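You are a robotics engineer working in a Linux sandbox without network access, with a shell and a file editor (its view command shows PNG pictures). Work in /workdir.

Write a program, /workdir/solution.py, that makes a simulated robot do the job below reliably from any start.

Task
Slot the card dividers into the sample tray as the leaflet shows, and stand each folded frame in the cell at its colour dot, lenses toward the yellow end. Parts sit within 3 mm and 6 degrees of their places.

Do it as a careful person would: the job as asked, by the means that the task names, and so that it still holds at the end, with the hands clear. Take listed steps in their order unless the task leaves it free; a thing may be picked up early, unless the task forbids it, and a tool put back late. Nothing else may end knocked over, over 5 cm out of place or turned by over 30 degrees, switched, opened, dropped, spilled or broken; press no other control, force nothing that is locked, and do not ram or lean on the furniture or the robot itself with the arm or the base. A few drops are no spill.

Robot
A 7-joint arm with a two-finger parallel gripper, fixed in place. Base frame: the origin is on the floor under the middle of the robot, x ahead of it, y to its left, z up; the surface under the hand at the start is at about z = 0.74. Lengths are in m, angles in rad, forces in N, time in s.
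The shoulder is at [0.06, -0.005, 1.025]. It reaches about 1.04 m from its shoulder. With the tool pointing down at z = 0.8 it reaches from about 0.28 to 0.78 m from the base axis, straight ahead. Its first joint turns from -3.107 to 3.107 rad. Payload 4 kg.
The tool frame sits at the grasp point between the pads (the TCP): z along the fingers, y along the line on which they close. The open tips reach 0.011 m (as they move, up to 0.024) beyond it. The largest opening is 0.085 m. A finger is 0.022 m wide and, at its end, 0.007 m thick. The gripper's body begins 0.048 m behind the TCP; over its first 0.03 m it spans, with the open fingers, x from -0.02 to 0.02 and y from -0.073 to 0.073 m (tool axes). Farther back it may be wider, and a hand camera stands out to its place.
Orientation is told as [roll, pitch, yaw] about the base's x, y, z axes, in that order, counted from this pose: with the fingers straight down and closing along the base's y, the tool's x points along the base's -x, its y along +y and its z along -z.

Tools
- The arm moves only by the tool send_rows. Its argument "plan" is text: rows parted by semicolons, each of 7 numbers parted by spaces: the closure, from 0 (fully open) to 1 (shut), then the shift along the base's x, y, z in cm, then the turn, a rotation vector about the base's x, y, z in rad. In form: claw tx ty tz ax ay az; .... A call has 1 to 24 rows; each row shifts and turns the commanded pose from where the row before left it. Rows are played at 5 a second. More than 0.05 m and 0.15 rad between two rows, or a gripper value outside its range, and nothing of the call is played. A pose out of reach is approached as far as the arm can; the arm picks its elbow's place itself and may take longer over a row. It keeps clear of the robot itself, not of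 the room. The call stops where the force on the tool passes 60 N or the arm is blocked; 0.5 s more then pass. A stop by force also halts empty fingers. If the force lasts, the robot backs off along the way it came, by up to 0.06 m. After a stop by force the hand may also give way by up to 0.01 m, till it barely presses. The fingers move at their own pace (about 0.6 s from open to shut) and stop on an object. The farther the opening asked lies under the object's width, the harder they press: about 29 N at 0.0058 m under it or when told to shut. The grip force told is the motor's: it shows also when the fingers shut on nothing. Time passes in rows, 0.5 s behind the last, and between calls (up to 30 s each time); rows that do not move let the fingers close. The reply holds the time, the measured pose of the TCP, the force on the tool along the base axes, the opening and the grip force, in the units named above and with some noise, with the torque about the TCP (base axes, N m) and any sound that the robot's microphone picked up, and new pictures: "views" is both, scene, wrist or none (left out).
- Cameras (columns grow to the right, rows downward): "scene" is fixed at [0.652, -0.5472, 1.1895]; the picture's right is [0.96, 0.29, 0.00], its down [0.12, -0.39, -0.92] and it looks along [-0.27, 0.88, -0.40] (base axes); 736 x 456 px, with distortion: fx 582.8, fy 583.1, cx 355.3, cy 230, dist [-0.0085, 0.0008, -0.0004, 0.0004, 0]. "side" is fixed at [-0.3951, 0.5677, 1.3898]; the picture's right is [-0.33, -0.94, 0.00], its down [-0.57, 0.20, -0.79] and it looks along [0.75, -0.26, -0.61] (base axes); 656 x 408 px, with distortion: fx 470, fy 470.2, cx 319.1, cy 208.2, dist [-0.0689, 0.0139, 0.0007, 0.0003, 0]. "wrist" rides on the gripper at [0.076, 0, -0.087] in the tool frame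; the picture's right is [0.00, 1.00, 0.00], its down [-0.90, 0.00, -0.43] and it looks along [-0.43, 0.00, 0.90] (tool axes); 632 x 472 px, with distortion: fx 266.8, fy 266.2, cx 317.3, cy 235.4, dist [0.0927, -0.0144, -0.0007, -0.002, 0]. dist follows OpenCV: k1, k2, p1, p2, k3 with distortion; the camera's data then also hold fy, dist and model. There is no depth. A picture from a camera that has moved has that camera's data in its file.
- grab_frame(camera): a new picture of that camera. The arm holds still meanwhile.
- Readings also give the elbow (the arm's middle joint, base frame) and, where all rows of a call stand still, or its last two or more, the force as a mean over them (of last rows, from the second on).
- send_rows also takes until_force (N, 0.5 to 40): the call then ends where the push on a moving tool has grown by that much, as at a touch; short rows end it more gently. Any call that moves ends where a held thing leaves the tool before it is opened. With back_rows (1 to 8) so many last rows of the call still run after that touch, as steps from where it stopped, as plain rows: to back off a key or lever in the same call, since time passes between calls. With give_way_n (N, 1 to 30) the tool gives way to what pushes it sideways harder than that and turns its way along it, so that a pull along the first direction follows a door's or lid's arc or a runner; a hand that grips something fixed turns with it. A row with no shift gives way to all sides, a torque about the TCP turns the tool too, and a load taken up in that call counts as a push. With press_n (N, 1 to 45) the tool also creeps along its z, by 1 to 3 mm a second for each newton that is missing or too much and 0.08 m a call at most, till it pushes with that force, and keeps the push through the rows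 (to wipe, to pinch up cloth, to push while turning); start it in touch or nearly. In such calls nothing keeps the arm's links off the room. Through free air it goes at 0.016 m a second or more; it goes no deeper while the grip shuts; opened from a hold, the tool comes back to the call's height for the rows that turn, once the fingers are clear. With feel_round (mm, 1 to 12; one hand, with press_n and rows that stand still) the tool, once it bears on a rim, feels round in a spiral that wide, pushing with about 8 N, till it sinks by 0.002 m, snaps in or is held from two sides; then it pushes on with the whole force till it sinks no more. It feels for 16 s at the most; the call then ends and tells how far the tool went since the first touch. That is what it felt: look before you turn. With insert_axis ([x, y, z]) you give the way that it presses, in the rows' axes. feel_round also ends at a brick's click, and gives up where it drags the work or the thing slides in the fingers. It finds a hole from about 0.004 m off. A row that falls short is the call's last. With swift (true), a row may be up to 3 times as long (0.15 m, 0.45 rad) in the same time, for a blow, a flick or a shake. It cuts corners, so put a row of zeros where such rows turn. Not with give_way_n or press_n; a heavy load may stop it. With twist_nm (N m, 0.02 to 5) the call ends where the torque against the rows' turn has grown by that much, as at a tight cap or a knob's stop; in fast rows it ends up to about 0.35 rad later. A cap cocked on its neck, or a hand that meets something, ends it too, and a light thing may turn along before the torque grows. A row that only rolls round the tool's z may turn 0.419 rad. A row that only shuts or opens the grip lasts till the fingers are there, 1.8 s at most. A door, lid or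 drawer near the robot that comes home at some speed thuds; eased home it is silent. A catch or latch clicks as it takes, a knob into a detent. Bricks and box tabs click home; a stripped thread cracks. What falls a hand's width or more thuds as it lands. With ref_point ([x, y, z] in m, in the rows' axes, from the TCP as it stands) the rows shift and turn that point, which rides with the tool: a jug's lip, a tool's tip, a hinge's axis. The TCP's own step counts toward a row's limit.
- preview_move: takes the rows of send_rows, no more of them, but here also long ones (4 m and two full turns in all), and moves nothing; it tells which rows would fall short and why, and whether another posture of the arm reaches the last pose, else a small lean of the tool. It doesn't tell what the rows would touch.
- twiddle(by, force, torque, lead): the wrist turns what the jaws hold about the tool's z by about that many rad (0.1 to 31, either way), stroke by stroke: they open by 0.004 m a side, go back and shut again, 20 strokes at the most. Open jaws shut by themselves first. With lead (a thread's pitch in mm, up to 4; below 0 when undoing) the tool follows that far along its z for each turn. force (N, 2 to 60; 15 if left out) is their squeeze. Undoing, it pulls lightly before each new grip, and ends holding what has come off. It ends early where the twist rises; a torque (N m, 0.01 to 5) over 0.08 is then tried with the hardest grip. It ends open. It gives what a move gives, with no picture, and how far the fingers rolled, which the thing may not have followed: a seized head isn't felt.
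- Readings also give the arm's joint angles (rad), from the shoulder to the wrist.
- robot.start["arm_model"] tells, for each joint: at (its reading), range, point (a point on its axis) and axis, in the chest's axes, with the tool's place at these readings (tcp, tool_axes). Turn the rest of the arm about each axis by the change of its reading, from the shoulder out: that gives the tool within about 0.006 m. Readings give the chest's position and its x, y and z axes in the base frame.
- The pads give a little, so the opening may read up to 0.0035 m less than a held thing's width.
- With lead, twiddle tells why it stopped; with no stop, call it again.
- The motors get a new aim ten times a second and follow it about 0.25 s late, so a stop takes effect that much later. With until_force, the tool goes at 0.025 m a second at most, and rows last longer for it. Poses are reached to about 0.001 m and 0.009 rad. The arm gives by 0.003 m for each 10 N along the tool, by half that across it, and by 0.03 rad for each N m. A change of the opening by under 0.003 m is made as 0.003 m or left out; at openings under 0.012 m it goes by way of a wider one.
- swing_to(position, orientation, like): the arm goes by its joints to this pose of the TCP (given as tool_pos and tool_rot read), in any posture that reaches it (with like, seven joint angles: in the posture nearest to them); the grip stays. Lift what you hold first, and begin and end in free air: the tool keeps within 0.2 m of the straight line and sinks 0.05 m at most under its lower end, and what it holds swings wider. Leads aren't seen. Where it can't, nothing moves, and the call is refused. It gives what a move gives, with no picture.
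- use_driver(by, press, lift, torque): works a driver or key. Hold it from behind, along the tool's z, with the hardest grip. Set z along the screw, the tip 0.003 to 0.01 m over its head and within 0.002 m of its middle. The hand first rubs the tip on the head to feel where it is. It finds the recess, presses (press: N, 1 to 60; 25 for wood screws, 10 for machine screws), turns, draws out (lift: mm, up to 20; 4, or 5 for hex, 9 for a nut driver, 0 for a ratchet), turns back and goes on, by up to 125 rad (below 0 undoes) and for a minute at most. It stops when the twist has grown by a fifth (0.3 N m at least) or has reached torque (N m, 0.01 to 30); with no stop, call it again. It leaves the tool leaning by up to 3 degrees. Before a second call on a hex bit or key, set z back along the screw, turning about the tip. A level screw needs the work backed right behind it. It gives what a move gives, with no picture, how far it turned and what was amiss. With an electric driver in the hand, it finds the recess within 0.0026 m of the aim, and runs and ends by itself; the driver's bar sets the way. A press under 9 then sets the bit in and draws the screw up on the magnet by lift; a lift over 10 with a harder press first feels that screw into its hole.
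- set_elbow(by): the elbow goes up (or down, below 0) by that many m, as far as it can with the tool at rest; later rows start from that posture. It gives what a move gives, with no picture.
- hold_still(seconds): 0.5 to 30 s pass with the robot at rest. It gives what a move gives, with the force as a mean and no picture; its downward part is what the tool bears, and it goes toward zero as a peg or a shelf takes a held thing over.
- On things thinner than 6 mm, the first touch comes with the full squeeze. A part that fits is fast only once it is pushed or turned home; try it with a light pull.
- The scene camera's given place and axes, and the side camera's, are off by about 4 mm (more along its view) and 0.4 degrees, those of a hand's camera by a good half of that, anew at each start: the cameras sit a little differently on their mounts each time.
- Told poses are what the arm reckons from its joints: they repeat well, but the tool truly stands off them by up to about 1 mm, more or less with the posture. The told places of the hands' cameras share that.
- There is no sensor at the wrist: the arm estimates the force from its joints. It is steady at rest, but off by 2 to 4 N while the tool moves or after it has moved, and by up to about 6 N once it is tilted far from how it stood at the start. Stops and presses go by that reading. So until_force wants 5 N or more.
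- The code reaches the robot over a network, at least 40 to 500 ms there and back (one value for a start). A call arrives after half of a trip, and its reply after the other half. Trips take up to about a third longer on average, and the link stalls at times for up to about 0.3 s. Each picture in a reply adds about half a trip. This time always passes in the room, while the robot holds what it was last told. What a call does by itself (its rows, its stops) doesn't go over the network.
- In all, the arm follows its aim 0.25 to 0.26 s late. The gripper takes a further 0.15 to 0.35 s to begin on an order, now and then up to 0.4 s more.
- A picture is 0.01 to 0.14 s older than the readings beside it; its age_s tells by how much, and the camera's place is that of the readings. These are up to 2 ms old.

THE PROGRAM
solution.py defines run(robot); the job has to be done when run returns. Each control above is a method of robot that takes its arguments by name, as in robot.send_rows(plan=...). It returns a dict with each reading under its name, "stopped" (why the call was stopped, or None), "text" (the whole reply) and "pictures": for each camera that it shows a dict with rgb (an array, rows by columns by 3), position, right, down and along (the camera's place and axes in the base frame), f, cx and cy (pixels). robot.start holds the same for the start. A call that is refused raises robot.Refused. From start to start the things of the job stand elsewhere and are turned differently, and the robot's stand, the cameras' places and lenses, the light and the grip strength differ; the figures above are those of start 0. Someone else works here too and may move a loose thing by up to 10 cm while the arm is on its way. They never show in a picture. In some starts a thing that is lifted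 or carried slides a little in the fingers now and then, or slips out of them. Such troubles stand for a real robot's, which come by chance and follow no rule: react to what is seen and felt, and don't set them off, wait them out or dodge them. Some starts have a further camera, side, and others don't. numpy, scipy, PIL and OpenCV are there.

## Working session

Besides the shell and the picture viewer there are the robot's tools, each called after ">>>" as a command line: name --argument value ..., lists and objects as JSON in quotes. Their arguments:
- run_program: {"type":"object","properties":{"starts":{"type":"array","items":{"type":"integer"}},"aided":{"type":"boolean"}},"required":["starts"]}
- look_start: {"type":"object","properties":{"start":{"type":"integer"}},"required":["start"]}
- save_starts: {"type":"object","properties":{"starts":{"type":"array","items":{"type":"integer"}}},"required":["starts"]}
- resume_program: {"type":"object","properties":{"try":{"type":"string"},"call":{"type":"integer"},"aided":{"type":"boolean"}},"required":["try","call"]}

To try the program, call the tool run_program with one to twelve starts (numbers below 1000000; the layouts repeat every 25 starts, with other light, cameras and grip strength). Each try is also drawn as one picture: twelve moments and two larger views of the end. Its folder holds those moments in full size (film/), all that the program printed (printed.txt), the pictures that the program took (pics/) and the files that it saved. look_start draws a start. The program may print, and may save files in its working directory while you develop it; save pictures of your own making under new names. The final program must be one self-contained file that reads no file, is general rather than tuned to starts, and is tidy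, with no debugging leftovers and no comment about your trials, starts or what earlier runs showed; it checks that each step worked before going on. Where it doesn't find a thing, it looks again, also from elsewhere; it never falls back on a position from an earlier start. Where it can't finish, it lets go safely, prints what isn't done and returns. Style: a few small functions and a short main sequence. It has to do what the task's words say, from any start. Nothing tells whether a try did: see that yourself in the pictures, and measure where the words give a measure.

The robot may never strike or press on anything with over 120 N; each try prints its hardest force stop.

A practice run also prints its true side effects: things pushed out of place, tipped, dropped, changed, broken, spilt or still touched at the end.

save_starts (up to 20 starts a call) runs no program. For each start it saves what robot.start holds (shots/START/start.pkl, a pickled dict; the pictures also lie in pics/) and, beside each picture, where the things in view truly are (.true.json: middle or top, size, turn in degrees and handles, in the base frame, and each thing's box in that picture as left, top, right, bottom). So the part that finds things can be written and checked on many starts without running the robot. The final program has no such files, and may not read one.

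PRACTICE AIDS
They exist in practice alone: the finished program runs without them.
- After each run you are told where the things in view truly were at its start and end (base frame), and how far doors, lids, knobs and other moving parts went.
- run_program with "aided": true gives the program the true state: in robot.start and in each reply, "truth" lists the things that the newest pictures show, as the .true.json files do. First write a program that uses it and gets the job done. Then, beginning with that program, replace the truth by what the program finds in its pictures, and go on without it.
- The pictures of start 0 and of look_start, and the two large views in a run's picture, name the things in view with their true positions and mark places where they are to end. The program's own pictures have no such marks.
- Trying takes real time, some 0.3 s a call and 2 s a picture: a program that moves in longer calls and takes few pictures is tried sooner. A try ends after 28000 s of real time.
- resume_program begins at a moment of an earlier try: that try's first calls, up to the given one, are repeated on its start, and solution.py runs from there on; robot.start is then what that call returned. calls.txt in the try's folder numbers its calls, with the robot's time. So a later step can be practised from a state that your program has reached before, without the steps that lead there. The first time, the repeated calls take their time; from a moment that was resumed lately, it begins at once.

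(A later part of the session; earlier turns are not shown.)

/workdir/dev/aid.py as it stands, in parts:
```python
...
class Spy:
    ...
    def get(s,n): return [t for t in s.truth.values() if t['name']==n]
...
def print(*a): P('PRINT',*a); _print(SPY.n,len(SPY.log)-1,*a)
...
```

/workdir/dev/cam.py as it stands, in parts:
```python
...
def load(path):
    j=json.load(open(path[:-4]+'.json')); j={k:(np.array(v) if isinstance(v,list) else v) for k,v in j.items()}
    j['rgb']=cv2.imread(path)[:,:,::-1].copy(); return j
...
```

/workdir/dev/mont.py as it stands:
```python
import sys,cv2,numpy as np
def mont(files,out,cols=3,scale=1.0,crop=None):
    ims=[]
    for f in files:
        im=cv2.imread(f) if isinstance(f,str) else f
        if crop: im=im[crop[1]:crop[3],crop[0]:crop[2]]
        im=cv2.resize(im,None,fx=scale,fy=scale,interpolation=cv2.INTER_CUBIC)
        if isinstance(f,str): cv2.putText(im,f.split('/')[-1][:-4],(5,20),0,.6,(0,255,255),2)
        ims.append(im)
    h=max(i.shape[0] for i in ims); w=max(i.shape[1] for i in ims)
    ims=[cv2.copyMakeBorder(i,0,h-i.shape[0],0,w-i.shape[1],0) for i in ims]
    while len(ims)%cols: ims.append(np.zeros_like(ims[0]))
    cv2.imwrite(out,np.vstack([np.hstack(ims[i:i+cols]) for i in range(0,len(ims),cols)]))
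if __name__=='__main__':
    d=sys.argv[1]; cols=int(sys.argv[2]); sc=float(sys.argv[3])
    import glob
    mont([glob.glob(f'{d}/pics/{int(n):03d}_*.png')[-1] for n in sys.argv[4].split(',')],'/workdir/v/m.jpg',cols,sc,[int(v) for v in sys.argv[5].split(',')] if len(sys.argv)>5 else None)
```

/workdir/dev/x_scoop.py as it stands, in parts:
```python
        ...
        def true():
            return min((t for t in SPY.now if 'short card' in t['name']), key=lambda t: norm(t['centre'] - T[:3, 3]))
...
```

View /workdir/v/m.jpg

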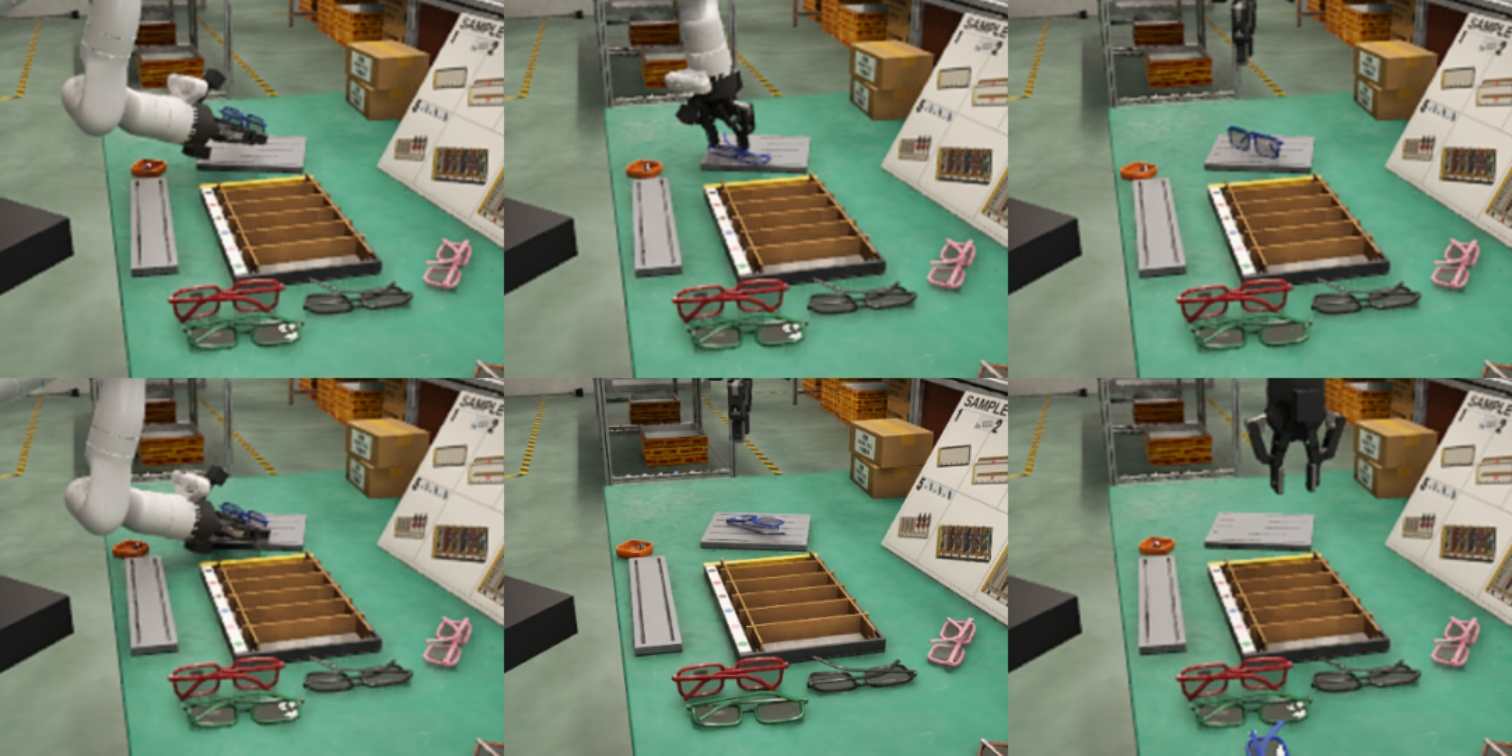

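```bash
cd /workdir && cat src/e_arm.py src/f_bench.py src/z_main.py
```

```text
# ---------------------------------------------------------------- the arm

SHOULDER = np.array([0.06, 0.0, 1.025])
WRIST = np.array([0, 0, 0.3095])    # the wrist's centre in the hand frame
NEAREST, REACH = 0.28, 0.72         # from the shoulder to the wrist
STROKE = 85.1 * MM
CRUISE, SURVEY_HEIGHT = TABLE + 0.12, TABLE + 0.34
SAFE_RADIUS = 0.62                  # from the shoulder's axis; the leaflet stands beyond it
LEFTMOST = np.radians(90)           # the robot's mast comes near the elbow beyond this azimuth
ROUGH = np.array([1.2, 1.2, 1.2, 12, 12, 12]) * MM
FINE = np.array([0.7, 0.7, 1.2, 12, 12, 12]) * MM


def polar(T, near=0.0):
    """A hand pose as azimuth, radius, height, the wrist's turn (within half a turn of near), pitch and roll."""
    x, y, z = T[:3, 3] - [*SHOULDER[:2], 0]
    roll, pitch, yaw = Rotation.from_matrix(T[:3, :3]).as_euler("xyz")
    wrist = apply(T, WRIST) - SHOULDER
    azimuth = np.arctan2(y, x)
    middle = near + wrap(np.arctan2(wrist[1], wrist[0]) - azimuth)
    return np.array([azimuth, np.hypot(x, y), z, middle + wrap(yaw - azimuth + np.pi - middle), pitch, roll])


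def from_polar(azimuth, radius, z, turn, pitch=0.0, roll=0.0):
    x, y = SHOULDER[:2] + radius * np.array([np.cos(azimuth), np.sin(azimuth)])
    return pose(x, y, z, azimuth + turn - np.pi, pitch, roll)


def stretch(T):
    return norm(apply(T, WRIST) - SHOULDER)


def effort(T):
    """How awkward a hand pose is: too far or too near, or near the end of the wrist's turn."""
    return 100 * max(0, stretch(T) - REACH, NEAREST - stretch(T)) + (polar(T)[3] / np.pi) ** 6


def leaned(T, depth=0.0):
    """The hand pose, leaned outward about a point that deep under the TCP just far enough to be in reach."""
    pivot = apply(T, np.array([0, 0, -depth]))
    axis = unit(np.cross(pivot - SHOULDER, [0, 0, 1]))
    for angle in np.radians(range(45)):
        lean = pose(*pivot) @ step_pose(np.r_[0, 0, 0, axis * angle]) @ pose(*-pivot) @ T
        if stretch(lean) <= REACH:
            break
    return lean


class Arm:
    """Moves the hand; keeps the commanded pose, the newest readings, and where it took and last held a thing."""

    def __init__(self, robot):
        self.robot, self.readings = robot, robot.start
        self.aim, self.claw, self.mount = self.hand, 0.0, MOUNT
        self.taken_at = self.held_at = None

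    @property
    def hand(self):
        roll, pitch, yaw = self.readings["tool_rot"]
        return pose(*self.readings["tool_pos"], yaw, pitch, roll)

    @property
    def width(self):
        return self.readings["grip_width"]

    @property
    def stance(self):
        """The commanded pose in polar form; the last joint tells which way round the wrist has gone."""
        return polar(self.aim, np.clip(self.readings["joint angles"][6], -1, 1))

    def play(self, poses, **options):
        """Plays one row for each pose; tells whether the last one was reached."""
        for first in range(0, len(poses), 24):
            rows = []
            for T in poses[first:first + 24]:
                turn = Rotation.from_matrix(T[:3, :3] @ self.aim[:3, :3].T).as_rotvec()
                rows.append(" ".join(f"{v:.5f}" for v in (self.claw, *100 * (T - self.aim)[:3, 3], *turn)))
                self.aim = T
            self.readings = self.robot.send_rows(plan="; ".join(rows), **options)
            short = self.readings["stopped"] or (abs(pose_step(inv(self.aim) @ self.hand)) > 8 * ROUGH).any()
            if short:
                self.aim = self.hand
            if self.taken_at is not None:
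                self.held_at = self.hand
                if self.width < 1 * MM or "left the tool" in str(short):
                    self.taken_at = None
                    raise Trouble("it slipped out of the fingers")
            if short:
                return False
        return True

    def line(self, *stops, step=0.03, **options):
        """Moves straight from pose to pose."""
        poses = [self.aim]
        for T in stops:
            start, whole = poses[-1], pose_step(inv(poses[-1]) @ T)
            count = int(max(norm(whole[:3]) / step, norm(whole[3:]) / 0.12)) + 1
            poses += [start @ step_pose(whole * (k + 1) / count) for k in range(count)]
        return self.play(poses[1:], **options)

    def feel(self, *stops):
        """Moves gently from pose to pose, and stops at a touch."""
        return self.line(*stops, step=4 * MM, until_force=7)

    def touch(self, T, early=2 * MM):
        """Moves gently to a pose where the fingers, or what they hold, may bear on something, at most that early."""
        if self.feel(pose(*4 * MM * unit((self.aim - T)[:3, 3])) @ T):
            self.line(T)
        elif norm((T - self.hand)[:3, 3]) < early:
            self.line(T, step=4 * MM, until_force=14)
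        else:
            raise Trouble("something was in the way")

    def lift(self, by):
        self.line(leaned(raised(self.aim, by)))

    def arc(self, *stops):
        """Moves round the shoulder through poses in polar form, so the wrist turns the way that its joint allows."""
        poses, start = [], self.stance
        for end in map(np.array, stops):
            change = abs(end - start)
            length = norm([change[0] * max(start[1], end[1]), change[1], change[2]])
            count = int(max(length / 0.04, (change[0] + change[3:].sum()) / 0.14)) + 1
            poses += [from_polar(*p) for p in np.linspace(start, end, count + 1)[1:]]
            start = end
        if not self.play(poses):
            raise Trouble("the arm did not get there")

    def travel(self, T):
        """Goes to a pose over the things on the bench, and on the near side of the leaflet."""
        start = self.stance
        end = polar(T, np.clip(start[3], -0.1, 0.1))
        z, radius, way = max(start[2], end[2]), min(start[1], end[1], SAFE_RADIUS), []
        if norm((T - self.aim)[:3, 3]) > 0.13 or norm((end - start)[3:]) > 0.6:
            way = [(p[0], radius, max(z, CRUISE), np.clip(p[3], -3, 3), 0, 0) for p in (start, end)]
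            z = CRUISE
        up, down = (polar(leaned(raised(P, max(0, z - p[2]))), p[3]) for P, p in ((self.aim, start), (T, end)))
        self.arc(up, *way, down, polar(leaned(T), end[3]))

    def trim(self, T, tolerance=ROUGH):
        """Moves to a pose in free air, and takes out what the arm is off by."""
        self.line(T)
        for _ in range(6):
            off = pose_step(inv(T) @ self.hand)
            if (abs(off) > 8 * ROUGH).any():
                raise Trouble("the arm did not get there")
            if (abs(off) < tolerance).all():
                return
            self.line(self.aim @ step_pose(-0.7 * off))

    def unwind(self):
        """Swings by the joints, high over the bench, into the posture with the elbow up, if there is a way there."""
        self.lift(SURVEY_HEIGHT - self.aim[2, 3])
        azimuth = min(polar(self.hand)[0], LEFTMOST - 0.3)
        T, posture = from_polar(azimuth, 0.5, SURVEY_HEIGHT, np.pi / 2), [azimuth, 0.5, 0, 1.3, 0, 1.3, np.pi / 2]
        with suppress(self.robot.Refused):
            self.readings = self.robot.swing_to(position=T[:3, 3].tolist(), orientation=[0, 0, yaw_of(T)], like=posture)
        self.aim = self.hand

    def open_to(self, width):
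        self.claw, self.taken_at = 1 - width / STROKE, None
        self.play([self.aim])

    def grip(self, thinnest, thickest):
        """Shuts the fingers, and checks that what they hold is as thick as it should be."""
        before = self.width
        self.open_to(0)
        if not thinnest < self.width < thickest:
            self.open_to(before)
            raise Trouble("the fingers missed it")
        self.taken_at = self.held_at = self.aim

    def release(self, by=5 * MM):
        """Opens the fingers a little, and draws them out."""
        self.open_to(self.width + by)
        self.line(leaned(self.aim @ pose(z=0.045)))

    def back_off(self):
        """Puts a held thing back where it came from, takes the hand up, and rights an arm that has wound itself up."""
        with suppress(Trouble):
            if self.taken_at is not None:
                self.travel(raised(self.taken_at, 0.05))
                self.feel(self.taken_at)
                self.release()
        self.lift(max(0.02, CRUISE - self.aim[2, 3]))
        joints = self.readings["joint angles"]
        if self.taken_at is None and (joints[5] < 0 or abs(joints[2]) > 1.4 or abs(joints[6]) > 3):
            with suppress(Trouble):
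                self.travel(from_polar(self.stance[0], 0.5, SURVEY_HEIGHT, np.clip(self.stance[3], -2, 2)))
            self.unwind()

    def look(self):
        return View(self.robot.grab_frame(camera="wrist")["pictures"]["wrist"], self.mount, self.width)


# ---------------------------------------------------------------- where things are

NUDGES = [pose(x * MM, y * MM) for x, y in ((0, 0), (0, 12), (0, -12), (12, 0), (-12, 0))]

# Where a frame may land off the bench: on what, how far along that, and at what height standing and lying.
PERCHES = [("short holder", 0, HOLDER_TOP, HOLDER_TOP)] + [
    ("tray", x * PITCH, FLOOR, FLOOR + CARD_HEIGHT) for x in (2, 0, -2)]


class Bench:
    """Keeps the things' poses and the cards in them, and looks for a thing that is not where it was."""

    def __init__(self, arm):
        self.arm, self.poses, self.headings, self.views, self.dots = arm, {}, {}, [], []
        self.searches = dict.fromkeys(SHAPES, 0)
        self.cards = {"tray": [], "long holder": [(LONG_CARD, pose(0, y, FLOOR)) for y in LONG_SLOTS],
                      "short holder": [(SHORT_CARD, pose(0, y, FLOOR)) for y in SHORT_SLOTS]}

    def scene(self, name):
        """A tray or holder with its cards."""
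        T = self.locate(name)
        return [(SHAPES[name], T)] + [(card, T @ place) for card, place in self.cards[name]]

    def obstacles(self, views):
        """All that is known to stand on the bench; the tray and the holders are measured anew where they show."""
        for name in self.cards:
            (shape, T), *cards = self.scene(name)
            found = best(fit(views, shape, T @ nudge, cards) for nudge in NUDGES)
            if found.share > 0.6 and found.count > 100:
                self.poses[name] = slid(T, found.pose)
        return [(GUIDES, self.locate("tray"))] + [part for name in self.cards for part in self.scene(name)] + [
            (BULK if name in FRAMES else SHAPES[name], T) for name, T in self.poses.items() if name not in self.cards]

    def survey(self, attempt):
        """Pictures of the whole bench from above the leaflet, from another side at each attempt."""
        arm, self.views = self.arm, []
        radius, turn = ((0.55, np.pi / 2), (0.6, -np.pi / 2), (0.55, 2.3))[attempt % 3]
        first, last = -0.7 - 0.6 * attempt, LEFTMOST
        if "tray" in self.poses:
            first, last = np.minimum(polar(self.poses["tray"])[0] + np.array([-1.25, 0.95]), LEFTMOST)
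        arm.travel(from_polar(min(polar(arm.aim)[0], LEFTMOST), radius, SURVEY_HEIGHT, turn))
        for azimuth in np.linspace(first, last, int((last - first) / 0.33) + 2):
            arm.arc((azimuth, radius, SURVEY_HEIGHT, turn, 0, 0))
            self.views.append(arm.look())

    def take_stock(self):
        """Spots the things whose poses are not known; a holder looks alike both ways round, and keeps its heading."""
        for name, T in spot(self.views).items():
            if "holder" in name and T[:3, 0] @ self.headings.setdefault(name, T[:3, 0]) < 0:
                T = T @ pose(yaw=np.pi)
            self.poses.setdefault(name, T)

    def locate(self, name):
        """A thing's pose; where it is not known, the whole bench is searched."""
        for attempt in range(3):
            if name not in self.poses and self.searches[name] < 6:
                self.searches[name] += 1
                self.survey(attempt)
                self.take_stock()
                if name in FRAMES and name not in self.poses:
                    self.seek_on_top(name)
        if name not in self.poses:
            raise Trouble(f"the {name}{' frame' * (name in FRAMES)} was not found")
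        return self.poses[name]

    def other_frames(self, colour):
        return [T for name, T in self.poses.items() if name in FRAMES and name != colour]

    def seek_on_top(self, colour):
        """Looks for a frame that has fallen on the short holder, into a cell or on the dividers."""
        for name, x, floor, top in PERCHES:
            view = self.visit(name, self.easiest(name, [pose(x) @ flip @ pose(0.03, 0, 0.17) for flip in FLIPS]))
            guesses, most = [(pose(x, 0, floor, -np.pi / 2), STANDING_ANYWHERE)], 0
            for guess, spread in guesses + [(pose(x, 0, top) @ rest, LYING_ANYWHERE) for rest in FALLEN]:
                T = self.poses[name] @ guess
                found = fit_frame(view, FRAMES[colour], T, self.scene(name), spread, 4000)
                if found.share > max(0.45, most) and found.count > 120 and apart(found.pose, self.other_frames(colour)):
                    self.poses[colour], most = slid(T, found.pose), found.share
            if most:
                return

    def measure(self, name, view, others=()):
        """Fits a thing near its last pose; tells whether it is there, and else forgets that pose."""
        T = self.poses[name]
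        if name in FRAMES:
            scene = [part for other in self.cards if other in self.poses for part in self.scene(other)]
            found = fit_frame(view, FRAMES[name], T, scene, leeway(T))
            if found.share < 0.42:
                T = T @ TOPPLED if upright(T) else other_face(T)
                found = fit_frame(view, FRAMES[name], T, scene, LYING)
        else:
            scene = [*self.scene(name)[1:], *others]
            found = best([fit([view], SHAPES[name], T, scene), fit([view], SHAPES[name], T, scene, reaches=(3, 2, 2))])
        there = found.share > 0.42 and found.count > 30 and (name in FRAMES or found.ends > 0.3)
        if there:
            self.poses[name] = slid(T, found.pose)
        else:
            del self.poses[name]
        return there

    def visit(self, name, stance, held=None):
        """Takes the hand to a pose given in the tray's or a holder's frame, and measures that from there."""
        for _ in range(3):
            self.arm.travel(self.locate(name) @ stance)
            view = self.arm.look()
            if self.measure(name, view, [(held[0], view.hand @ held[1])] if held else []):
                return view
        raise Trouble(f"the {name} did not show where it was")

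    def easiest(self, name, stances):
        return min(stances, key=lambda stance: effort(self.locate(name) @ stance))

    def get_ready(self):
        """Finds the tray, the camera's true mount and the colours of the dots."""
        arm, views = self.arm, []
        arm.unwind()
        self.poses.clear()
        azimuth, radius = polar(self.locate("tray"))[:2]
        for turn in (1.7, 0, -1.7):
            arm.travel(from_polar(azimuth, min(radius, SAFE_RADIUS), TABLE + 0.2, turn))
            views.append(arm.look())
        mount, tray = calibrate(views, self.poses["tray"])
        if min(fit([view], TRAY, tray, reaches=(2,)).share for view in views) < 0.6:
            raise Trouble("the pictures of the tray do not agree")
        for view in self.views:
            view.camera = view.hand @ mount
        arm.mount, self.poses = mount, {"tray": slid(self.poses["tray"], tray)}
        self.take_stock()
        stances = [pose(*TRAY.dots.mean(0), yaw) @ pose(0.05, 0, 0.11) for yaw in CROSSWISE]
        self.dots = read_dots(self.visit("tray", self.easiest("tray", stances)), self.poses["tray"])


# ---------------------------------------------------------------- the job

def attempt(arm, step):
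    """Runs a step; gives its result, or else backs off and gives what went wrong."""
    try:
        return step(), None
    except (Trouble, arm.robot.Refused) as trouble:
        with suppress(Trouble, arm.robot.Refused):
            arm.back_off()
        return None, str(trouble)


def place(arm, parts):
    """Moves the parts in turn until each is seen at its place; gives the reasons for those that never are."""
    undone = dict.fromkeys(parts)
    for _ in range(6):
        for part in list(undone):
            undone[part] = attempt(arm, part.move)[1] or "it does not sit at its place"
            if attempt(arm, part.is_home)[0]:
                del undone[part]
    return undone


def run(robot):
    arm = Arm(robot)
    bench = Bench(arm)
    if all(attempt(arm, bench.get_ready)[1] for _ in range(3)):
        print("Not done: nothing is placed, as the tray was not made out.")
        return
    frames = [Frame(bench, colour, index) for index, colour in enumerate(bench.dots)]
    undone = {}
    for parts in [[divider] for divider in dividers(bench)] + [frames]:
        undone |= dict.fromkeys(parts, "it has to wait for a divider") if undone else place(arm, parts)
    if not undone:
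        undone = place(arm, [frame for frame in frames if not attempt(arm, frame.is_home)[0]])
    attempt(arm, lambda: arm.lift(0.1))
    for part, reason in undone.items():
        print(f"Not done: {part.name}: {reason}.")
```

```bash
cd /workdir/dev && cat > t_tin.py <<'E'
import pickle,sys,numpy as np
from scipy.spatial.transform import Rotation as R
d=pickle.load(open(f'../runs/{sys.argv[1]}/log.pkl','rb'))
tin=np.array([0.146,0.425,0.758])
for n,tag,r in d['moves']:
    M=R.from_euler('xyz',r['tool_rot']).as_matrix(); p=np.array(r['tool_pos'])
    s=np.linspace(0,.31,32); pts=p+s[:,None]*M[:,2]
    dist=np.linalg.norm(pts-tin,axis=1); k=dist.argmin()
    if dist[k]<.13: print(n,r['time_s'],tag,'d %.3f at %.2f'%(dist[k],s[k]),pts[k].round(3),'tcp',p.round(3),'F',r['contact_force'],np.round(r['joint angles'],1),r['stopped'] and r['stopped'][:40])
E
python3 t_tin.py 067_start15
```

```text
41 643.5 stage/travel d 0.124 at 0.14 [0.227 0.427 0.851] tcp [0.274 0.553 0.813] F [0.2, 0.2, -1.1] [ 1.   1.2 -0.3  2.3  0.1 -1.6  0.3] None
43 645.2 stage/trim d 0.123 at 0.13 [0.233 0.432 0.845] tcp [0.275 0.546 0.8  ] F [-0.7, 2.0, -1.7] [ 1.   1.1 -0.3  2.3  0.1 -1.5  0.3] None
44 646.0 stage/trim d 0.124 at 0.14 [0.231 0.423 0.848] tcp [0.277 0.547 0.8  ] F [-1.7, 2.5, -0.7] [ 1.   1.1 -0.3  2.3  0.1 -1.5  0.3] None
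45 648.0 stage/feel d 0.105 at 0.14 [0.23  0.423 0.82 ] tcp [0.276 0.547 0.772] F [0.2, 1.1, -0.3] [ 1.   1.2 -0.2  2.2  0.1 -1.5  0.3] None
46 649.6 stage/open_to d 0.105 at 0.14 [0.231 0.423 0.821] tcp [0.276 0.547 0.772] F [0.3, 1.2, -0.1] [ 1.   1.2 -0.2  2.2  0.1 -1.5  0.3] None
47 650.7 stage d 0.106 at 0.10 [0.229 0.419 0.823] tcp [0.261 0.507 0.788] F [0.1, -0.5, -0.6] [ 1.   1.2 -0.2  2.4  0.1 -1.6  0.3] None
75 698.8 stage/travel d 0.124 at 0.14 [0.228 0.426 0.852] tcp [0.275 0.552 0.813] F [-0.6, 1.6, -0.9] [ 1.   1.2 -0.2  2.3  0.1 -1.6  0.2] None
77 700.6 stage/trim d 0.114 at 0.15 [0.225 0.416 0.839] tcp [0.276 0.552 0.8  ] F [-1.8, 0.6, -1.8] [ 1.   1.2 -0.2  2.3  0.1 -1.6  0.2] None
78 701.4 stage/trim d 0.113 at 0.15 [0.224 0.416 0.84 ] tcp [0.274 0.552 0.801] F [-0.9, 0.6, -2.0] [ 1.   1.2 -0.2  2.3  0.1 -1.6  0.2] None
79 703.6 stage/feel d 0.094 at 0.15 [0.225 0.416 0.809] tcp [0.275 0.552 0.769] F [-1.5, 0.7, 1.5] [ 1.   1.3 -0.2  2.2  0.1 -1.6  0.2] None
80 704.8 stage/open_to d 0.094 at 0.15 [0.225 0.416 0.809] tcp [0.275 0.552 0.769] F [-1.4, 1.0, 1.5] [ 1.   1.3 -0.2  2.2  0.1 -1.6  0.2] None
81 706.1 stage d 0.090 at 0.13 [0.221 0.407 0.804] tcp [0.265 0.524 0.769] F [-1.0, -0.1, -0.1] [ 1.   1.3 -0.2  2.3  0.1 -1.8  0.2] None
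82 706.9 stage d 0.090 at 0.11 [0.223 0.412 0.802] tcp [0.26  0.511 0.773] F [-1.9, 0.5, -0.4] [ 1.   1.3 -0.2  2.3  0.1 -1.8  0.3] None
128 788.6 stage/travel d 0.121 at 0.14 [0.222 0.425 0.852] tcp [0.272 0.55  0.812] F [-1.5, 0.4, 0.1] [ 1.1  1.1 -0.1  2.3 -0.  -1.6  0.1] None
130 790.4 stage/trim d 0.119 at 0.14 [0.224 0.428 0.847] tcp [0.274 0.55  0.8  ] F [0.8, 0.0, -1.0] [ 1.1  1.1 -0.1  2.3 -0.  -1.5  0.1] None
131 791.2 stage/trim d 0.119 at 0.14 [0.224 0.43  0.848] tcp [0.273 0.553 0.802] F [0.1, -1.0, -1.3] [ 1.1  1.1 -0.1  2.3 -0.  -1.5  0.1] None
132 793.4 stage/feel d 0.097 at 0.15 [0.22  0.422 0.82 ] tcp [0.273 0.553 0.77 ] F [-0.4, 0.2, 2.2] [ 1.1  1.2 -0.1  2.2 -0.  -1.5  0.1] None
133 794.9 stage/open_to d 0.097 at 0.15 [0.221 0.421 0.82 ] tcp [0.273 0.553 0.769] F [0.6, 0.7, 0.9] [ 1.1  1.2 -0.1  2.2  0.  -1.5  0.1] None
134 795.9 stage d 0.098 at 0.11 [0.22  0.416 0.822] tcp [0.258 0.513 0.785] F [-0.1, 0.2, 0.5] [ 1.1  1.2 -0.1  2.4  0.  -1.7  0.1] None
338 1293.1 stage/travel d 0.118 at 0.11 [0.19  0.467 0.859] tcp [0.216 0.563 0.813] F [-0.4, 1.0, -0.3] [ 1.4  1.   0.1  2.3  0.  -1.3 -0.1] None
340 1294.8 stage/trim d 0.097 at 0.13 [0.184 0.443 0.845] tcp [0.216 0.561 0.8  ] F [-0.6, 0.2, -2.5] [ 1.4  1.1  0.1  2.3  0.  -1.5 -0.1] None
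341 1295.7 stage/trim d 0.096 at 0.13 [0.184 0.445 0.844] tcp [0.215 0.562 0.799] F [-0.5, 0.5, -1.5] [ 1.4  1.1  0.1  2.3  0.  -1.5 -0.1] None
342 1297.9 stage/feel d 0.072 at 0.14 [0.181 0.435 0.82 ] tcp [0.215 0.562 0.771] F [-0.5, 0.7, -4.0] [ 1.4  1.2  0.1  2.3  0.  -1.5 -0.1] None
343 1299.4 stage/open_to d 0.072 at 0.14 [0.181 0.435 0.82 ] tcp [0.215 0.562 0.771] F [-0.5, 0.6, -3.9] [ 1.4  1.2  0.1  2.3  0.  -1.5 -0.1] None
344 1300.6 stage d 0.063 at 0.11 [0.181 0.435 0.809] tcp [0.208 0.534 0.771] F [0.9, 0.8, -2.1] [ 1.4  1.2  0.1  2.3  0.  -1.7 -0.1] None
345 1301.5 stage d 0.063 at 0.10 [0.18  0.431 0.81 ] tcp [0.205 0.522 0.776] F [1.0, 1.0, 0.0] [ 1.4  1.2  0.1  2.4  0.  -1.7 -0.1] None
367 1344.7 stage/travel d 0.120 at 0.14 [0.22  0.427 0.852] tcp [0.273 0.55  0.813] F [-1.9, 0.7, -1.5] [ 1.2  1.1  0.   2.3 -0.1 -1.6 -0. ] None
369 1346.9 stage/trim d 0.110 at 0.15 [0.217 0.416 0.841] tcp [0.273 0.55  0.801] F [0.1, 0.3, -0.7] [ 1.2  1.2  0.   2.3 -0.  -1.6 -0. ] None
370 1347.7 stage/trim d 0.110 at 0.15 [0.218 0.418 0.841] tcp [0.273 0.552 0.801] F [-0.1, 1.1, -1.0] [ 1.2  1.2  0.   2.3 -0.  -1.6 -0. ] None
371 1350.9 stage/feel d 0.088 at 0.16 [0.213 0.409 0.811] tcp [0.273 0.551 0.769] F [-0.2, -0.6, 1.9] [ 1.2  1.3  0.   2.2 -0.  -1.7 -0. ] None
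372 1352.1 stage/open_to d 0.088 at 0.16 [0.214 0.409 0.812] tcp [0.273 0.551 0.769] F [-0.6, -0.3, 1.4] [ 1.2  1.3  0.   2.2 -0.1 -1.7 -0. ] None
373 1353.3 stage d 0.084 at 0.13 [0.215 0.41  0.803] tcp [0.263 0.526 0.769] F [-1.5, 2.5, 2.3] [ 1.2  1.3  0.   2.3 -0.1 -1.8 -0. ] None
374 1354.1 stage d 0.083 at 0.11 [0.216 0.414 0.801] tcp [0.257 0.512 0.772] F [-1.2, 1.5, 0.8] [ 1.2  1.3  0.   2.3 -0.1 -1.8 -0. ] None
419 1436.9 stage/travel d 0.126 at 0.14 [0.23  0.423 0.852] tcp [0.274 0.55  0.812] F [-0.7, 1.0, -1.0] [ 1.   1.1 -0.1  2.3  0.1 -1.6  0.2] None
421 1438.6 stage/trim d 0.124 at 0.14 [0.232 0.426 0.848] tcp [0.275 0.55  0.8  ] F [-1.4, 1.2, -1.5] [ 1.   1.1 -0.1  2.3  0.1 -1.5  0.2] None
422 1439.4 stage/trim d 0.126 at 0.14 [0.233 0.429 0.85 ] tcp [0.276 0.553 0.802] F [-0.8, 1.3, -0.5] [ 1.   1.1 -0.2  2.3  0.1 -1.4  0.2] None
423 1441.6 stage/feel d 0.105 at 0.15 [0.23  0.42  0.821] tcp [0.276 0.553 0.77 ] F [-2.1, 0.4, 0.4] [ 1.   1.2 -0.1  2.2  0.1 -1.5  0.2] None
424 1443.2 stage/open_to d 0.105 at 0.15 [0.229 0.42  0.821] tcp [0.276 0.553 0.77 ] F [-1.8, 0.7, -0.9] [ 1.   1.2 -0.1  2.2  0.1 -1.5  0.2] None
425 1444.2 stage d 0.104 at 0.10 [0.23  0.424 0.819] tcp [0.261 0.512 0.785] F [-0.7, 0.8, -0.1] [ 1.   1.2 -0.1  2.4  0.1 -1.6  0.2] None
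465 1543.0 stage/travel d 0.113 at 0.12 [0.179 0.459 0.861] tcp [0.214 0.563 0.811] F [-1.3, 0.9, -1.7] [ 1.4  1.   0.1  2.3 -0.1 -1.3 -0.1] None
467 1544.6 stage/trim d 0.092 at 0.13 [0.174 0.447 0.843] tcp [0.213 0.563 0.798] F [-0.3, 0.5, 0.1] [ 1.5  1.1  0.1  2.3 -0.1 -1.5 -0.2] None
468 1545.4 stage/trim d 0.093 at 0.13 [0.175 0.447 0.843] tcp [0.213 0.563 0.798] F [0.4, 0.7, -0.5] [ 1.5  1.1  0.1  2.3 -0.1 -1.5 -0.2] None
469 1546.2 stage/trim d 0.093 at 0.13 [0.175 0.448 0.843] tcp [0.213 0.564 0.798] F [-1.2, 1.3, -0.9] [ 1.5  1.1  0.1  2.3 -0.1 -1.5 -0.2] None
470 1547.0 stage/trim d 0.093 at 0.13 [0.173 0.448 0.844] tcp [0.213 0.564 0.8  ] F [-1.0, 1.3, -1.1] [ 1.5  1.1  0.1  2.3 -0.1 -1.5 -0.2] None
471 1549.2 stage/feel d 0.066 at 0.14 [0.171 0.439 0.817] tcp [0.213 0.564 0.77 ] F [-2.0, -0.4, 0.2] [ 1.5  1.2  0.1  2.3 -0.1 -1.5 -0.2] None
472 1550.8 stage/open_to d 0.066 at 0.14 [0.171 0.439 0.818] tcp [0.213 0.564 0.77 ] F [-1.8, 0.0, -1.1] [ 1.5  1.2  0.1  2.3 -0.1 -1.5 -0.2] None
473 1552.0 stage d 0.058 at 0.11 [0.17  0.44  0.808] tcp [0.203 0.538 0.77 ] F [-0.6, 1.0, 0.7] [ 1.5  1.2  0.1  2.3 -0.1 -1.6 -0.2] None
474 1552.8 stage d 0.057 at 0.10 [0.169 0.435 0.809] tcp [0.199 0.524 0.775] F [-1.3, 0.6, -1.2] [ 1.5  1.2  0.1  2.4 -0.2 -1.7 -0.2] None
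514 1634.3 stage/travel d 0.119 at 0.14 [0.22  0.428 0.851] tcp [0.272 0.552 0.813] F [-0.2, -0.1, -1.5] [ 1.2  1.2 -0.1  2.3 -0.  -1.6  0.1] None
516 1635.9 stage/trim d 0.109 at 0.15 [0.217 0.418 0.841] tcp [0.273 0.551 0.801] F [-1.0, -0.4, -1.7] [ 1.2  1.2 -0.1  2.3 -0.  -1.6  0.1] None
517 1636.7 stage/trim d 0.110 at 0.15 [0.217 0.418 0.842] tcp [0.273 0.551 0.802] F [-0.6, -0.2, -1.6] [ 1.2  1.2 -0.1  2.3 -0.  -1.6  0.1] None
518 1639.1 stage/feel d 0.088 at 0.16 [0.214 0.409 0.812] tcp [0.273 0.551 0.77 ] F [-0.7, 1.2, 1.2] [ 1.2  1.3 -0.1  2.2 -0.  -1.7  0.1] None
519 1640.3 stage/open_to d 0.088 at 0.16 [0.214 0.409 0.812] tcp [0.273 0.552 0.769] F [-0.5, 1.8, 0.6] [ 1.2  1.3 -0.1  2.2 -0.  -1.7  0.1] None
520 1641.5 stage d 0.083 at 0.13 [0.213 0.41  0.804] tcp [0.262 0.525 0.769] F [0.7, 3.0, 1.7] [ 1.2  1.3 -0.1  2.3 -0.  -1.8  0.1] None
521 1642.3 stage d 0.082 at 0.11 [0.215 0.414 0.802] tcp [0.256 0.511 0.772] F [0.1, 1.7, 0.3] [ 1.2  1.3 -0.1  2.3 -0.  -1.8  0.1] None
564 1720.3 stage/travel d 0.121 at 0.14 [0.226 0.427 0.849] tcp [0.274 0.552 0.811] F [-1.6, 0.4, 0.8] [ 1.1  1.2 -0.2  2.3  0.  -1.6  0.2] None
566 1721.9 stage/trim d 0.120 at 0.14 [0.229 0.429 0.845] tcp [0.276 0.553 0.8  ] F [0.0, 2.2, 0.4] [ 1.1  1.1 -0.2  2.3  0.  -1.5  0.2] None
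567 1722.7 stage/trim d 0.120 at 0.14 [0.228 0.429 0.845] tcp [0.275 0.553 0.8  ] F [-0.1, 2.2, 0.4] [ 1.1  1.1 -0.2  2.3  0.  -1.5  0.2] None
568 1723.5 stage/trim d 0.120 at 0.14 [0.228 0.429 0.846] tcp [0.275 0.553 0.801] F [0.0, 2.6, 0.2] [ 1.1  1.1 -0.2  2.3  0.  -1.5  0.2] None
569 1724.4 stage/trim d 0.122 at 0.14 [0.23  0.427 0.846] tcp [0.276 0.552 0.801] F [-0.4, 2.2, -0.5] [ 1.   1.1 -0.2  2.3  0.1 -1.5  0.2] None
570 1726.7 stage/feel d 0.101 at 0.15 [0.226 0.419 0.818] tcp [0.275 0.552 0.77 ] F [-0.9, 1.7, -0.4] [ 1.   1.2 -0.2  2.2  0.1 -1.5  0.2] None
571 1728.2 stage/open_to d 0.101 at 0.15 [0.226 0.419 0.819] tcp [0.275 0.552 0.77 ] F [-0.8, 1.7, -0.7] [ 1.   1.2 -0.2  2.2  0.1 -1.5  0.2] None
572 1729.4 stage d 0.096 at 0.12 [0.227 0.419 0.809] tcp [0.266 0.526 0.771] F [-0.3, 1.9, -0.6] [ 1.   1.3 -0.2  2.3  0.1 -1.6  0.2] None
573 1730.2 stage d 0.096 at 0.11 [0.225 0.415 0.811] tcp [0.261 0.512 0.776] F [-0.9, 1.1, -1.7] [ 1.   1.3 -0.1  2.4  0.1 -1.7  0.2] None
```

```bash
cd /workdir && cat src/f_room.py && cat dev/x_rest.py dev/x_up.py && cat dev/ed.py && ls dev shots | head -150
```

```text
# ---------------------------------------------------------------- room for the fingers and for a sliding card

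# The tip and the back of a finger, with its links and the gripper's body behind it.
WEDGE = MM * np.array([(x * wide, out, up) for x in np.linspace(-1, 1, 9) for wide, out, up in [(11, 0, 0)] + [
    (11 if up < 35 else 19 if up < 90 else 45, np.clip(2.5 + 0.55 * up, 7, 54), up) for up in range(0, 150, 3)]])


def clearance(points, scene):
    """How near points come to the bench or to a thing on it."""
    gap = points[:, 2].min() - TABLE
    for shape, T in scene:
        own = apply(inv(T), points)
        gap = min(gap, *(np.maximum(low - own, own - high).max(1).min() for low, high, _ in shape.boxes))
    return gap


def has_room(hand, opening, scene):
    """Whether the hand is clear of everything."""
    finger = WEDGE + [0, opening / 2, -tip_depth(opening)]
    return all(clearance(apply(hand, finger * [1, side, 1]), scene) > MM for side in (1, -1))


def heights(points, scene):
    """The height of the topmost thing at each point."""
    top = np.full(points.shape[:-1], TABLE)
    for shape, T in scene:
        own = apply(inv(T), points)[..., :2]
        for low, high, _ in shape.boxes:
            top = np.maximum(top, (T[2, 3] + high[2]) * ((own > low[:2]) & (own < high[:2])).all(-1))
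    return top


def level(T):
    return pose(*T[:3, 3], yaw_of(T))


def slide(card, stops, scene):
    """The poses of a lying card as it slides from stop to stop and off things, or none where it runs into one."""
    along = np.arange(2 * MM - card.half, card.half - 2 * MM, 1.8 * MM)
    face, slopes = np.stack(np.meshgrid(along, [-12 * MM, 0, 12 * MM], 0), -1), np.linspace(-0.4, 0.4, 161)
    places, poses, underside = [level(stops[0])], [], np.inf
    for T in stops[1:]:
        start, whole = places[-1], pose_step(inv(places[-1]) @ level(T))
        count = int((norm(whole[:2]) + card.half * abs(whole[5])) / (4 * MM)) + 1
        places += [start @ step_pose(whole * (k + 1) / count) for k in range(count)]
    for T, top in zip(places, heights(np.array([apply(T, face) for T in places]), scene).max(1)[..., 0]):
        if (top > underside + 2.5 * MM).any():
            return None
        middles = (top - slopes[:, None] * along).max(1)
        z, slope = middles.min(), slopes[middles.argmin()]
        underside = z + slope * along
        poses.append(pose(*T[:2, 3], z + MM, yaw_of(T), -np.arctan(slope)))
    return poses

# resume with all dividers in: places the frames that are not home (practice only)
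def _run(robot):
    arm = Arm(robot); bench = Bench(arm)
    bench.cards = {"tray": [(d.card, d.seat) for d in dividers(bench)], "long holder": [], "short holder": []}
    arm.claw = 1 - arm.width / STROKE
    bench.get_ready()
    frames = [Frame(bench, colour, index) for index, colour in enumerate(bench.dots)]
    print({p.name: r for p, r in place(arm, [frame for frame in frames if not attempt(arm, frame.is_home)[0]]).items()})
def _run(robot):
    arm = Arm(robot); bench = Bench(arm); arm.mount=np.array([[-0.00030385596962004816, 0.9041283991051209, 0.42726074662103153, -0.07409217748575044], [0.999995687436243, 0.0015227918618517173, -0.0025112176053845767, 0.001722904776602295], [-0.002921092341204148, 0.42725814098336035, -0.9041249627031529, 0.08626229319241041], [0.0, 0.0, 0.0, 1.0]]); arm.claw = 1 - arm.width / STROKE
    bench.poses.update({k:np.array(v) for k,v in {'tray': [[0.5272218153286036, 0.8497276960542193, 0.0, 0.5082949099605928], [-0.8497276960542192, 0.5272218153286032, 0.0, 0.3849581000922734], [0.0, 0.0, 0.9999999999999993, 0.74], [0.0, 0.0, 0.0, 1.0]], 'long holder': [[0.7725260998515885, 0.6349830116216445, 0.0, 0.3093384738786483], [-0.6349830116216446, 0.7725260998515885, 0.0, 0.2835907196007151], [0.0, 0.0, 1.0, 0.74], [0.0, 0.0, 0.0, 1.0]], 'short holder': [[-0.1984623687889555, 0.9801085083676587, 0.0, 0.2865387132390423], [-0.9801085083676587, -0.19846236878895548, 0.0, 0.6543598746824908], [0.0, 0.0, 1.0, 0.74], [0.0, 0.0, 0.0, 1.0]]}.items()})
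    bench.cards = {"tray": [(d.card, d.seat) for d in dividers(bench)], "long holder": [], "short holder": []}
    T=np.array([[-0.8169232589624946, 0.11247391829012024, -0.5656730563413502, 0.2868867398147021], [0.5575411578224824, -0.0969891891281162, -0.8244640407720862, 0.6763819480602717], [-0.14759487220111273, -0.9889098618664582, 0.01652388583836552, 0.7695764143412839], [0.0, 0.0, 0.0, 1.0]]); bench.poses['red']=T=slid(raised(bench.poses['short holder'],HOLDER_TOP)@FACE_UP,T)
    print({p.name: r for p, r in place(arm, [Frame(bench,'red',1)]).items()})
class Ed:
    def __init__(s,p): s.p='/workdir/'+p; s.s=open(s.p).read()
    def __enter__(s): return s
    def __exit__(s,t,*a):
        if t is None: open(s.p,'w').write(s.s)
    def __call__(s,a,b):
        assert s.s.count(a)==1,(a,s.s.count(a)); s.s=s.s.replace(a,b)
    def span(s,a,z,b):
        i=s.s.index(a); j=s.s.index(z,i) if z else len(s.s); s.s=s.s[:i]+b+s.s[j:]
dev:
aid.py
ba0.pkl
base.py
build.py
cam.py
cheat.py
check.py
ed.py
ends.py
ev.py
ex1.py
ex2.py
ex3.py
ex4.py
ex5.py
frame_ba.py
gather.py
geo.py
lay.py
lib.py
lm.py
mont.py
sf.py
slips.py
solution_023.py
solution_039.py
solution_047.py
solution_054.py
t_ball.py
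t_bench.py
t_bias.py
t_cal.py
t_cell.py
t_clear.py
t_col.py
t_col2.py
t_cue.py
t_drop_last.py
t_e.py
t_end.py
t_ends.py
t_ends2.py
t_ends_set.py
t_false.py
t_fr.py
t_full.py
t_h2.py
t_hunt.py
t_ins.py
t_joint.py
t_leaf.py
t_lens.py
t_loose.py
t_loose2.py
t_ly.py
t_lysp.py
t_marg.py
t_mc.py
t_mc1.py
t_mount.py
t_moved.py
t_mv.py
t_notch.py
t_ob.py
t_pin.py
t_pink.py
t_pitch.py
t_pitch2.py
t_plan.py
t_post.py
t_reach.py
t_rib.py
t_room.py
t_spot.py
t_spot2.py
t_spot3.py
t_stage.py
t_story.py
t_sum.py
t_sunk.py
t_tin.py
t_top.py
t_tray.py
t_x.py
t_zoom.py
tl.py
tray_ba.py
tray_ba2.py
x_cdrop.py
x_drop.py
x_far.py
x_gap.py
x_lay.py
x_lay2.py
x_letgo.py
x_low.py
x_moved.py
x_press.py
x_res.py
x_rest.py
x_right.py
x_scoop.py
x_seat.py
x_stand.py
x_up.py
x_wound.py

shots:
0
1
10
11
12
13
14
15
16
17
18
19
2
20
21
22
23
24
3
4
5
6
7
8
9
```

```bash
cd /workdir && cat dev/t_stage.py | head -40; cat dev/build.py; ls shots/0 shots/0/pics; python3 -c "
import json,glob
f=glob.glob('shots/0/pics/*scene*.true.json')[0]; d=json.load(open(f)); print(type(d)); print([ (t['name'],t.get('centre'),t.get('size'),t.get('yaw')) for t in (d if isinstance(d,list) else d['things'])][:40])"
```

```text
from lib import *
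L=load_log('/workdir/runs/'+sys.argv[1]); ims=[]
for k in map(int,sys.argv[2:]):
    e=L['log'][k]; v=View(e['pic'],L['mount'],e['width'])
    f=[f for f in e['fits'] if f[0] in FRAMES][-1]
    t=min((t for t in e['truth'] if t['name']=='sample frame'),key=lambda t:norm(t['centre']-f[2][:3,3]))
    print(k,e['tag'],'guess in hand',show(inv(v.hand)@f[1]),'fit in hand',show(inv(v.hand)@f[2]),'fit',show(f[2]),t)
    ims.append(draw(v,[(FRAMES[f[0]],f[2])])[250:900,180:1100])
cv2.imwrite('/workdir/v/m.jpg',np.vstack([np.hstack(ims[a:a+2]) for a in range(0,len(ims),2)]))
import sys,glob
parts=sorted(glob.glob('/workdir/src/[a-y]_*.py'))
extra=sys.argv[1:] or ['/workdir/src/z_main.py']
open('/workdir/solution.py','w').write(''.join(open(f).read() for f in parts+extra))
shots/0:
pics
start.pkl

shots/0/pics:
000_scene.json
000_scene.png
000_scene.true.json
000_side.json
000_side.png
000_side.true.json
000_wrist.json
000_wrist.png
000_wrist.true.json
<class 'dict'>
[('sample tray', [0.416, 0.397, 0.75], [0.312, 0.192, 0.02], -42.0), ('long card divider', [0.225, 0.283, 0.758], [0.294, 0.002, 0.028], -41.0), ('long card divider', [0.25, 0.312, 0.758], [0.294, 0.002, 0.028], -41.0), ('short card divider', [0.121, 0.648, 0.758], [0.168, 0.002, 0.028], 45.0), ('short card divider', [0.147, 0.623, 0.758], [0.168, 0.002, 0.028], 45.0), ('short card divider', [0.173, 0.597, 0.758], [0.168, 0.002, 0.028], 45.0), ('short card divider', [0.198, 0.572, 0.758], [0.168, 0.002, 0.028], 45.0), ('short card divider', [0.224, 0.547, 0.758], [0.168, 0.002, 0.028], 45.0), ('sample frame', [0.668, 0.261, 0.761], [0.137, 0.013, 0.043], -145.0), ('sample frame', [0.433, 0.104, 0.761], [0.137, 0.013, 0.043], -148.0), ('sample frame', [0.694, 0.167, 0.761], [0.137, 0.013, 0.043], -138.0), ('sample frame',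 [0.611, -0.003, 0.761], [0.137, 0.013, 0.043], -158.0), ('sample frame', [0.534, 0.228, 0.761], [0.137, 0.013, 0.043], 52.0), ('sample frame', [0.558, 0.125, 0.761], [0.137, 0.013, 0.043], -142.0), ('left temple', [0.52, 0.235, 0.766], None, None), ('right temple', [0.532, 0.234, 0.766], None, None)]
```

```bash
cd /workdir/dev && cat lib.py | head -50; grep -n "def " t_room.py t_leaf.py t_clear.py; sed -n 1,30p t_clear.py
```

```text
import glob,json,pickle,sys,os
for _f in sorted(glob.glob('/workdir/src/[a-y]_*.py')): exec(compile(open(_f).read(),_f,'exec'))
from mont import mont
import cam as C
np.set_printoptions(suppress=True,linewidth=200,precision=2)
def draw(view,items,scale=2,reach=2,crop=None):
    im=cv2.resize(view.rgb.astype(np.uint8)[:,:,::-1],None,fx=scale,fy=scale,interpolation=cv2.INTER_CUBIC)
    for it in items:
        shape,T=it[:2]; scene=it[2] if len(it)>2 else ()
        P,_,_=shape.outline(view,T,scene); uv=view.project(apply(T,P))
        for q,ok in zip(uv,view.shows(uv,5)):
            cv2.circle(im,tuple(np.int32((q+.5)*scale*16-8)),12,(0,255,255) if ok else (255,0,255),-1,cv2.LINE_AA,4)
    return im
def show(T): return np.r_[T[:3,3]*1000,np.degrees(Rotation.from_matrix(T[:3,:3]).as_euler('xyz'))]
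def load_log(run):
    L=pickle.load(open(f'{run}/log.pkl','rb'))
    for e in L['log']:
        if 'pic' in e: e['pic']=dict(e['pic'],rgb=cv2.imdecode(e['pic']['rgb'],1))
    return L
def tpose(t):
    T=pose(*t['centre'][:2],TABLE,np.radians(t['yaw']))
    if t['name']=='sample tray': T=T@pose(.004,.007)
    if t['name']=='short divider holder': T=T@pose(yaw=np.pi/2)
    if 'card' in t['name']: T=raised(T,t['foot_top_z'][0]-TABLE)
    return T
t_room.py:3:def gap(hand,opening,scene):
t_leaf.py:5:def undist(n):
t_leaf.py:27:def centre(im,x,y,dy=3,w=3.5,axis=0):
from lib import *
from lay import things
W=FRAMES['red']
for s in range(25):
    F=[tpose(t) for t in things(s) if t['name']=='sample frame']; out=''
    for i,f in enumerate(F):
        for j in range(6):
            if j==i: continue
            P=apply(inv(f)@F[j],W.points)*1000
            m=(abs(P[:,0])<11+2.3+1)&(P[:,2]>18)
            y=P[m,1]; 
            if len(y):
                g=np.where(y<5,-7.5-y-2.2,y-17-1.5).min()
                if g<18: out+=' [%d by %d: %.1f%s]'%(i,j,g,'' if j>i else ' (gone)')
    if out: print(s,out)
```

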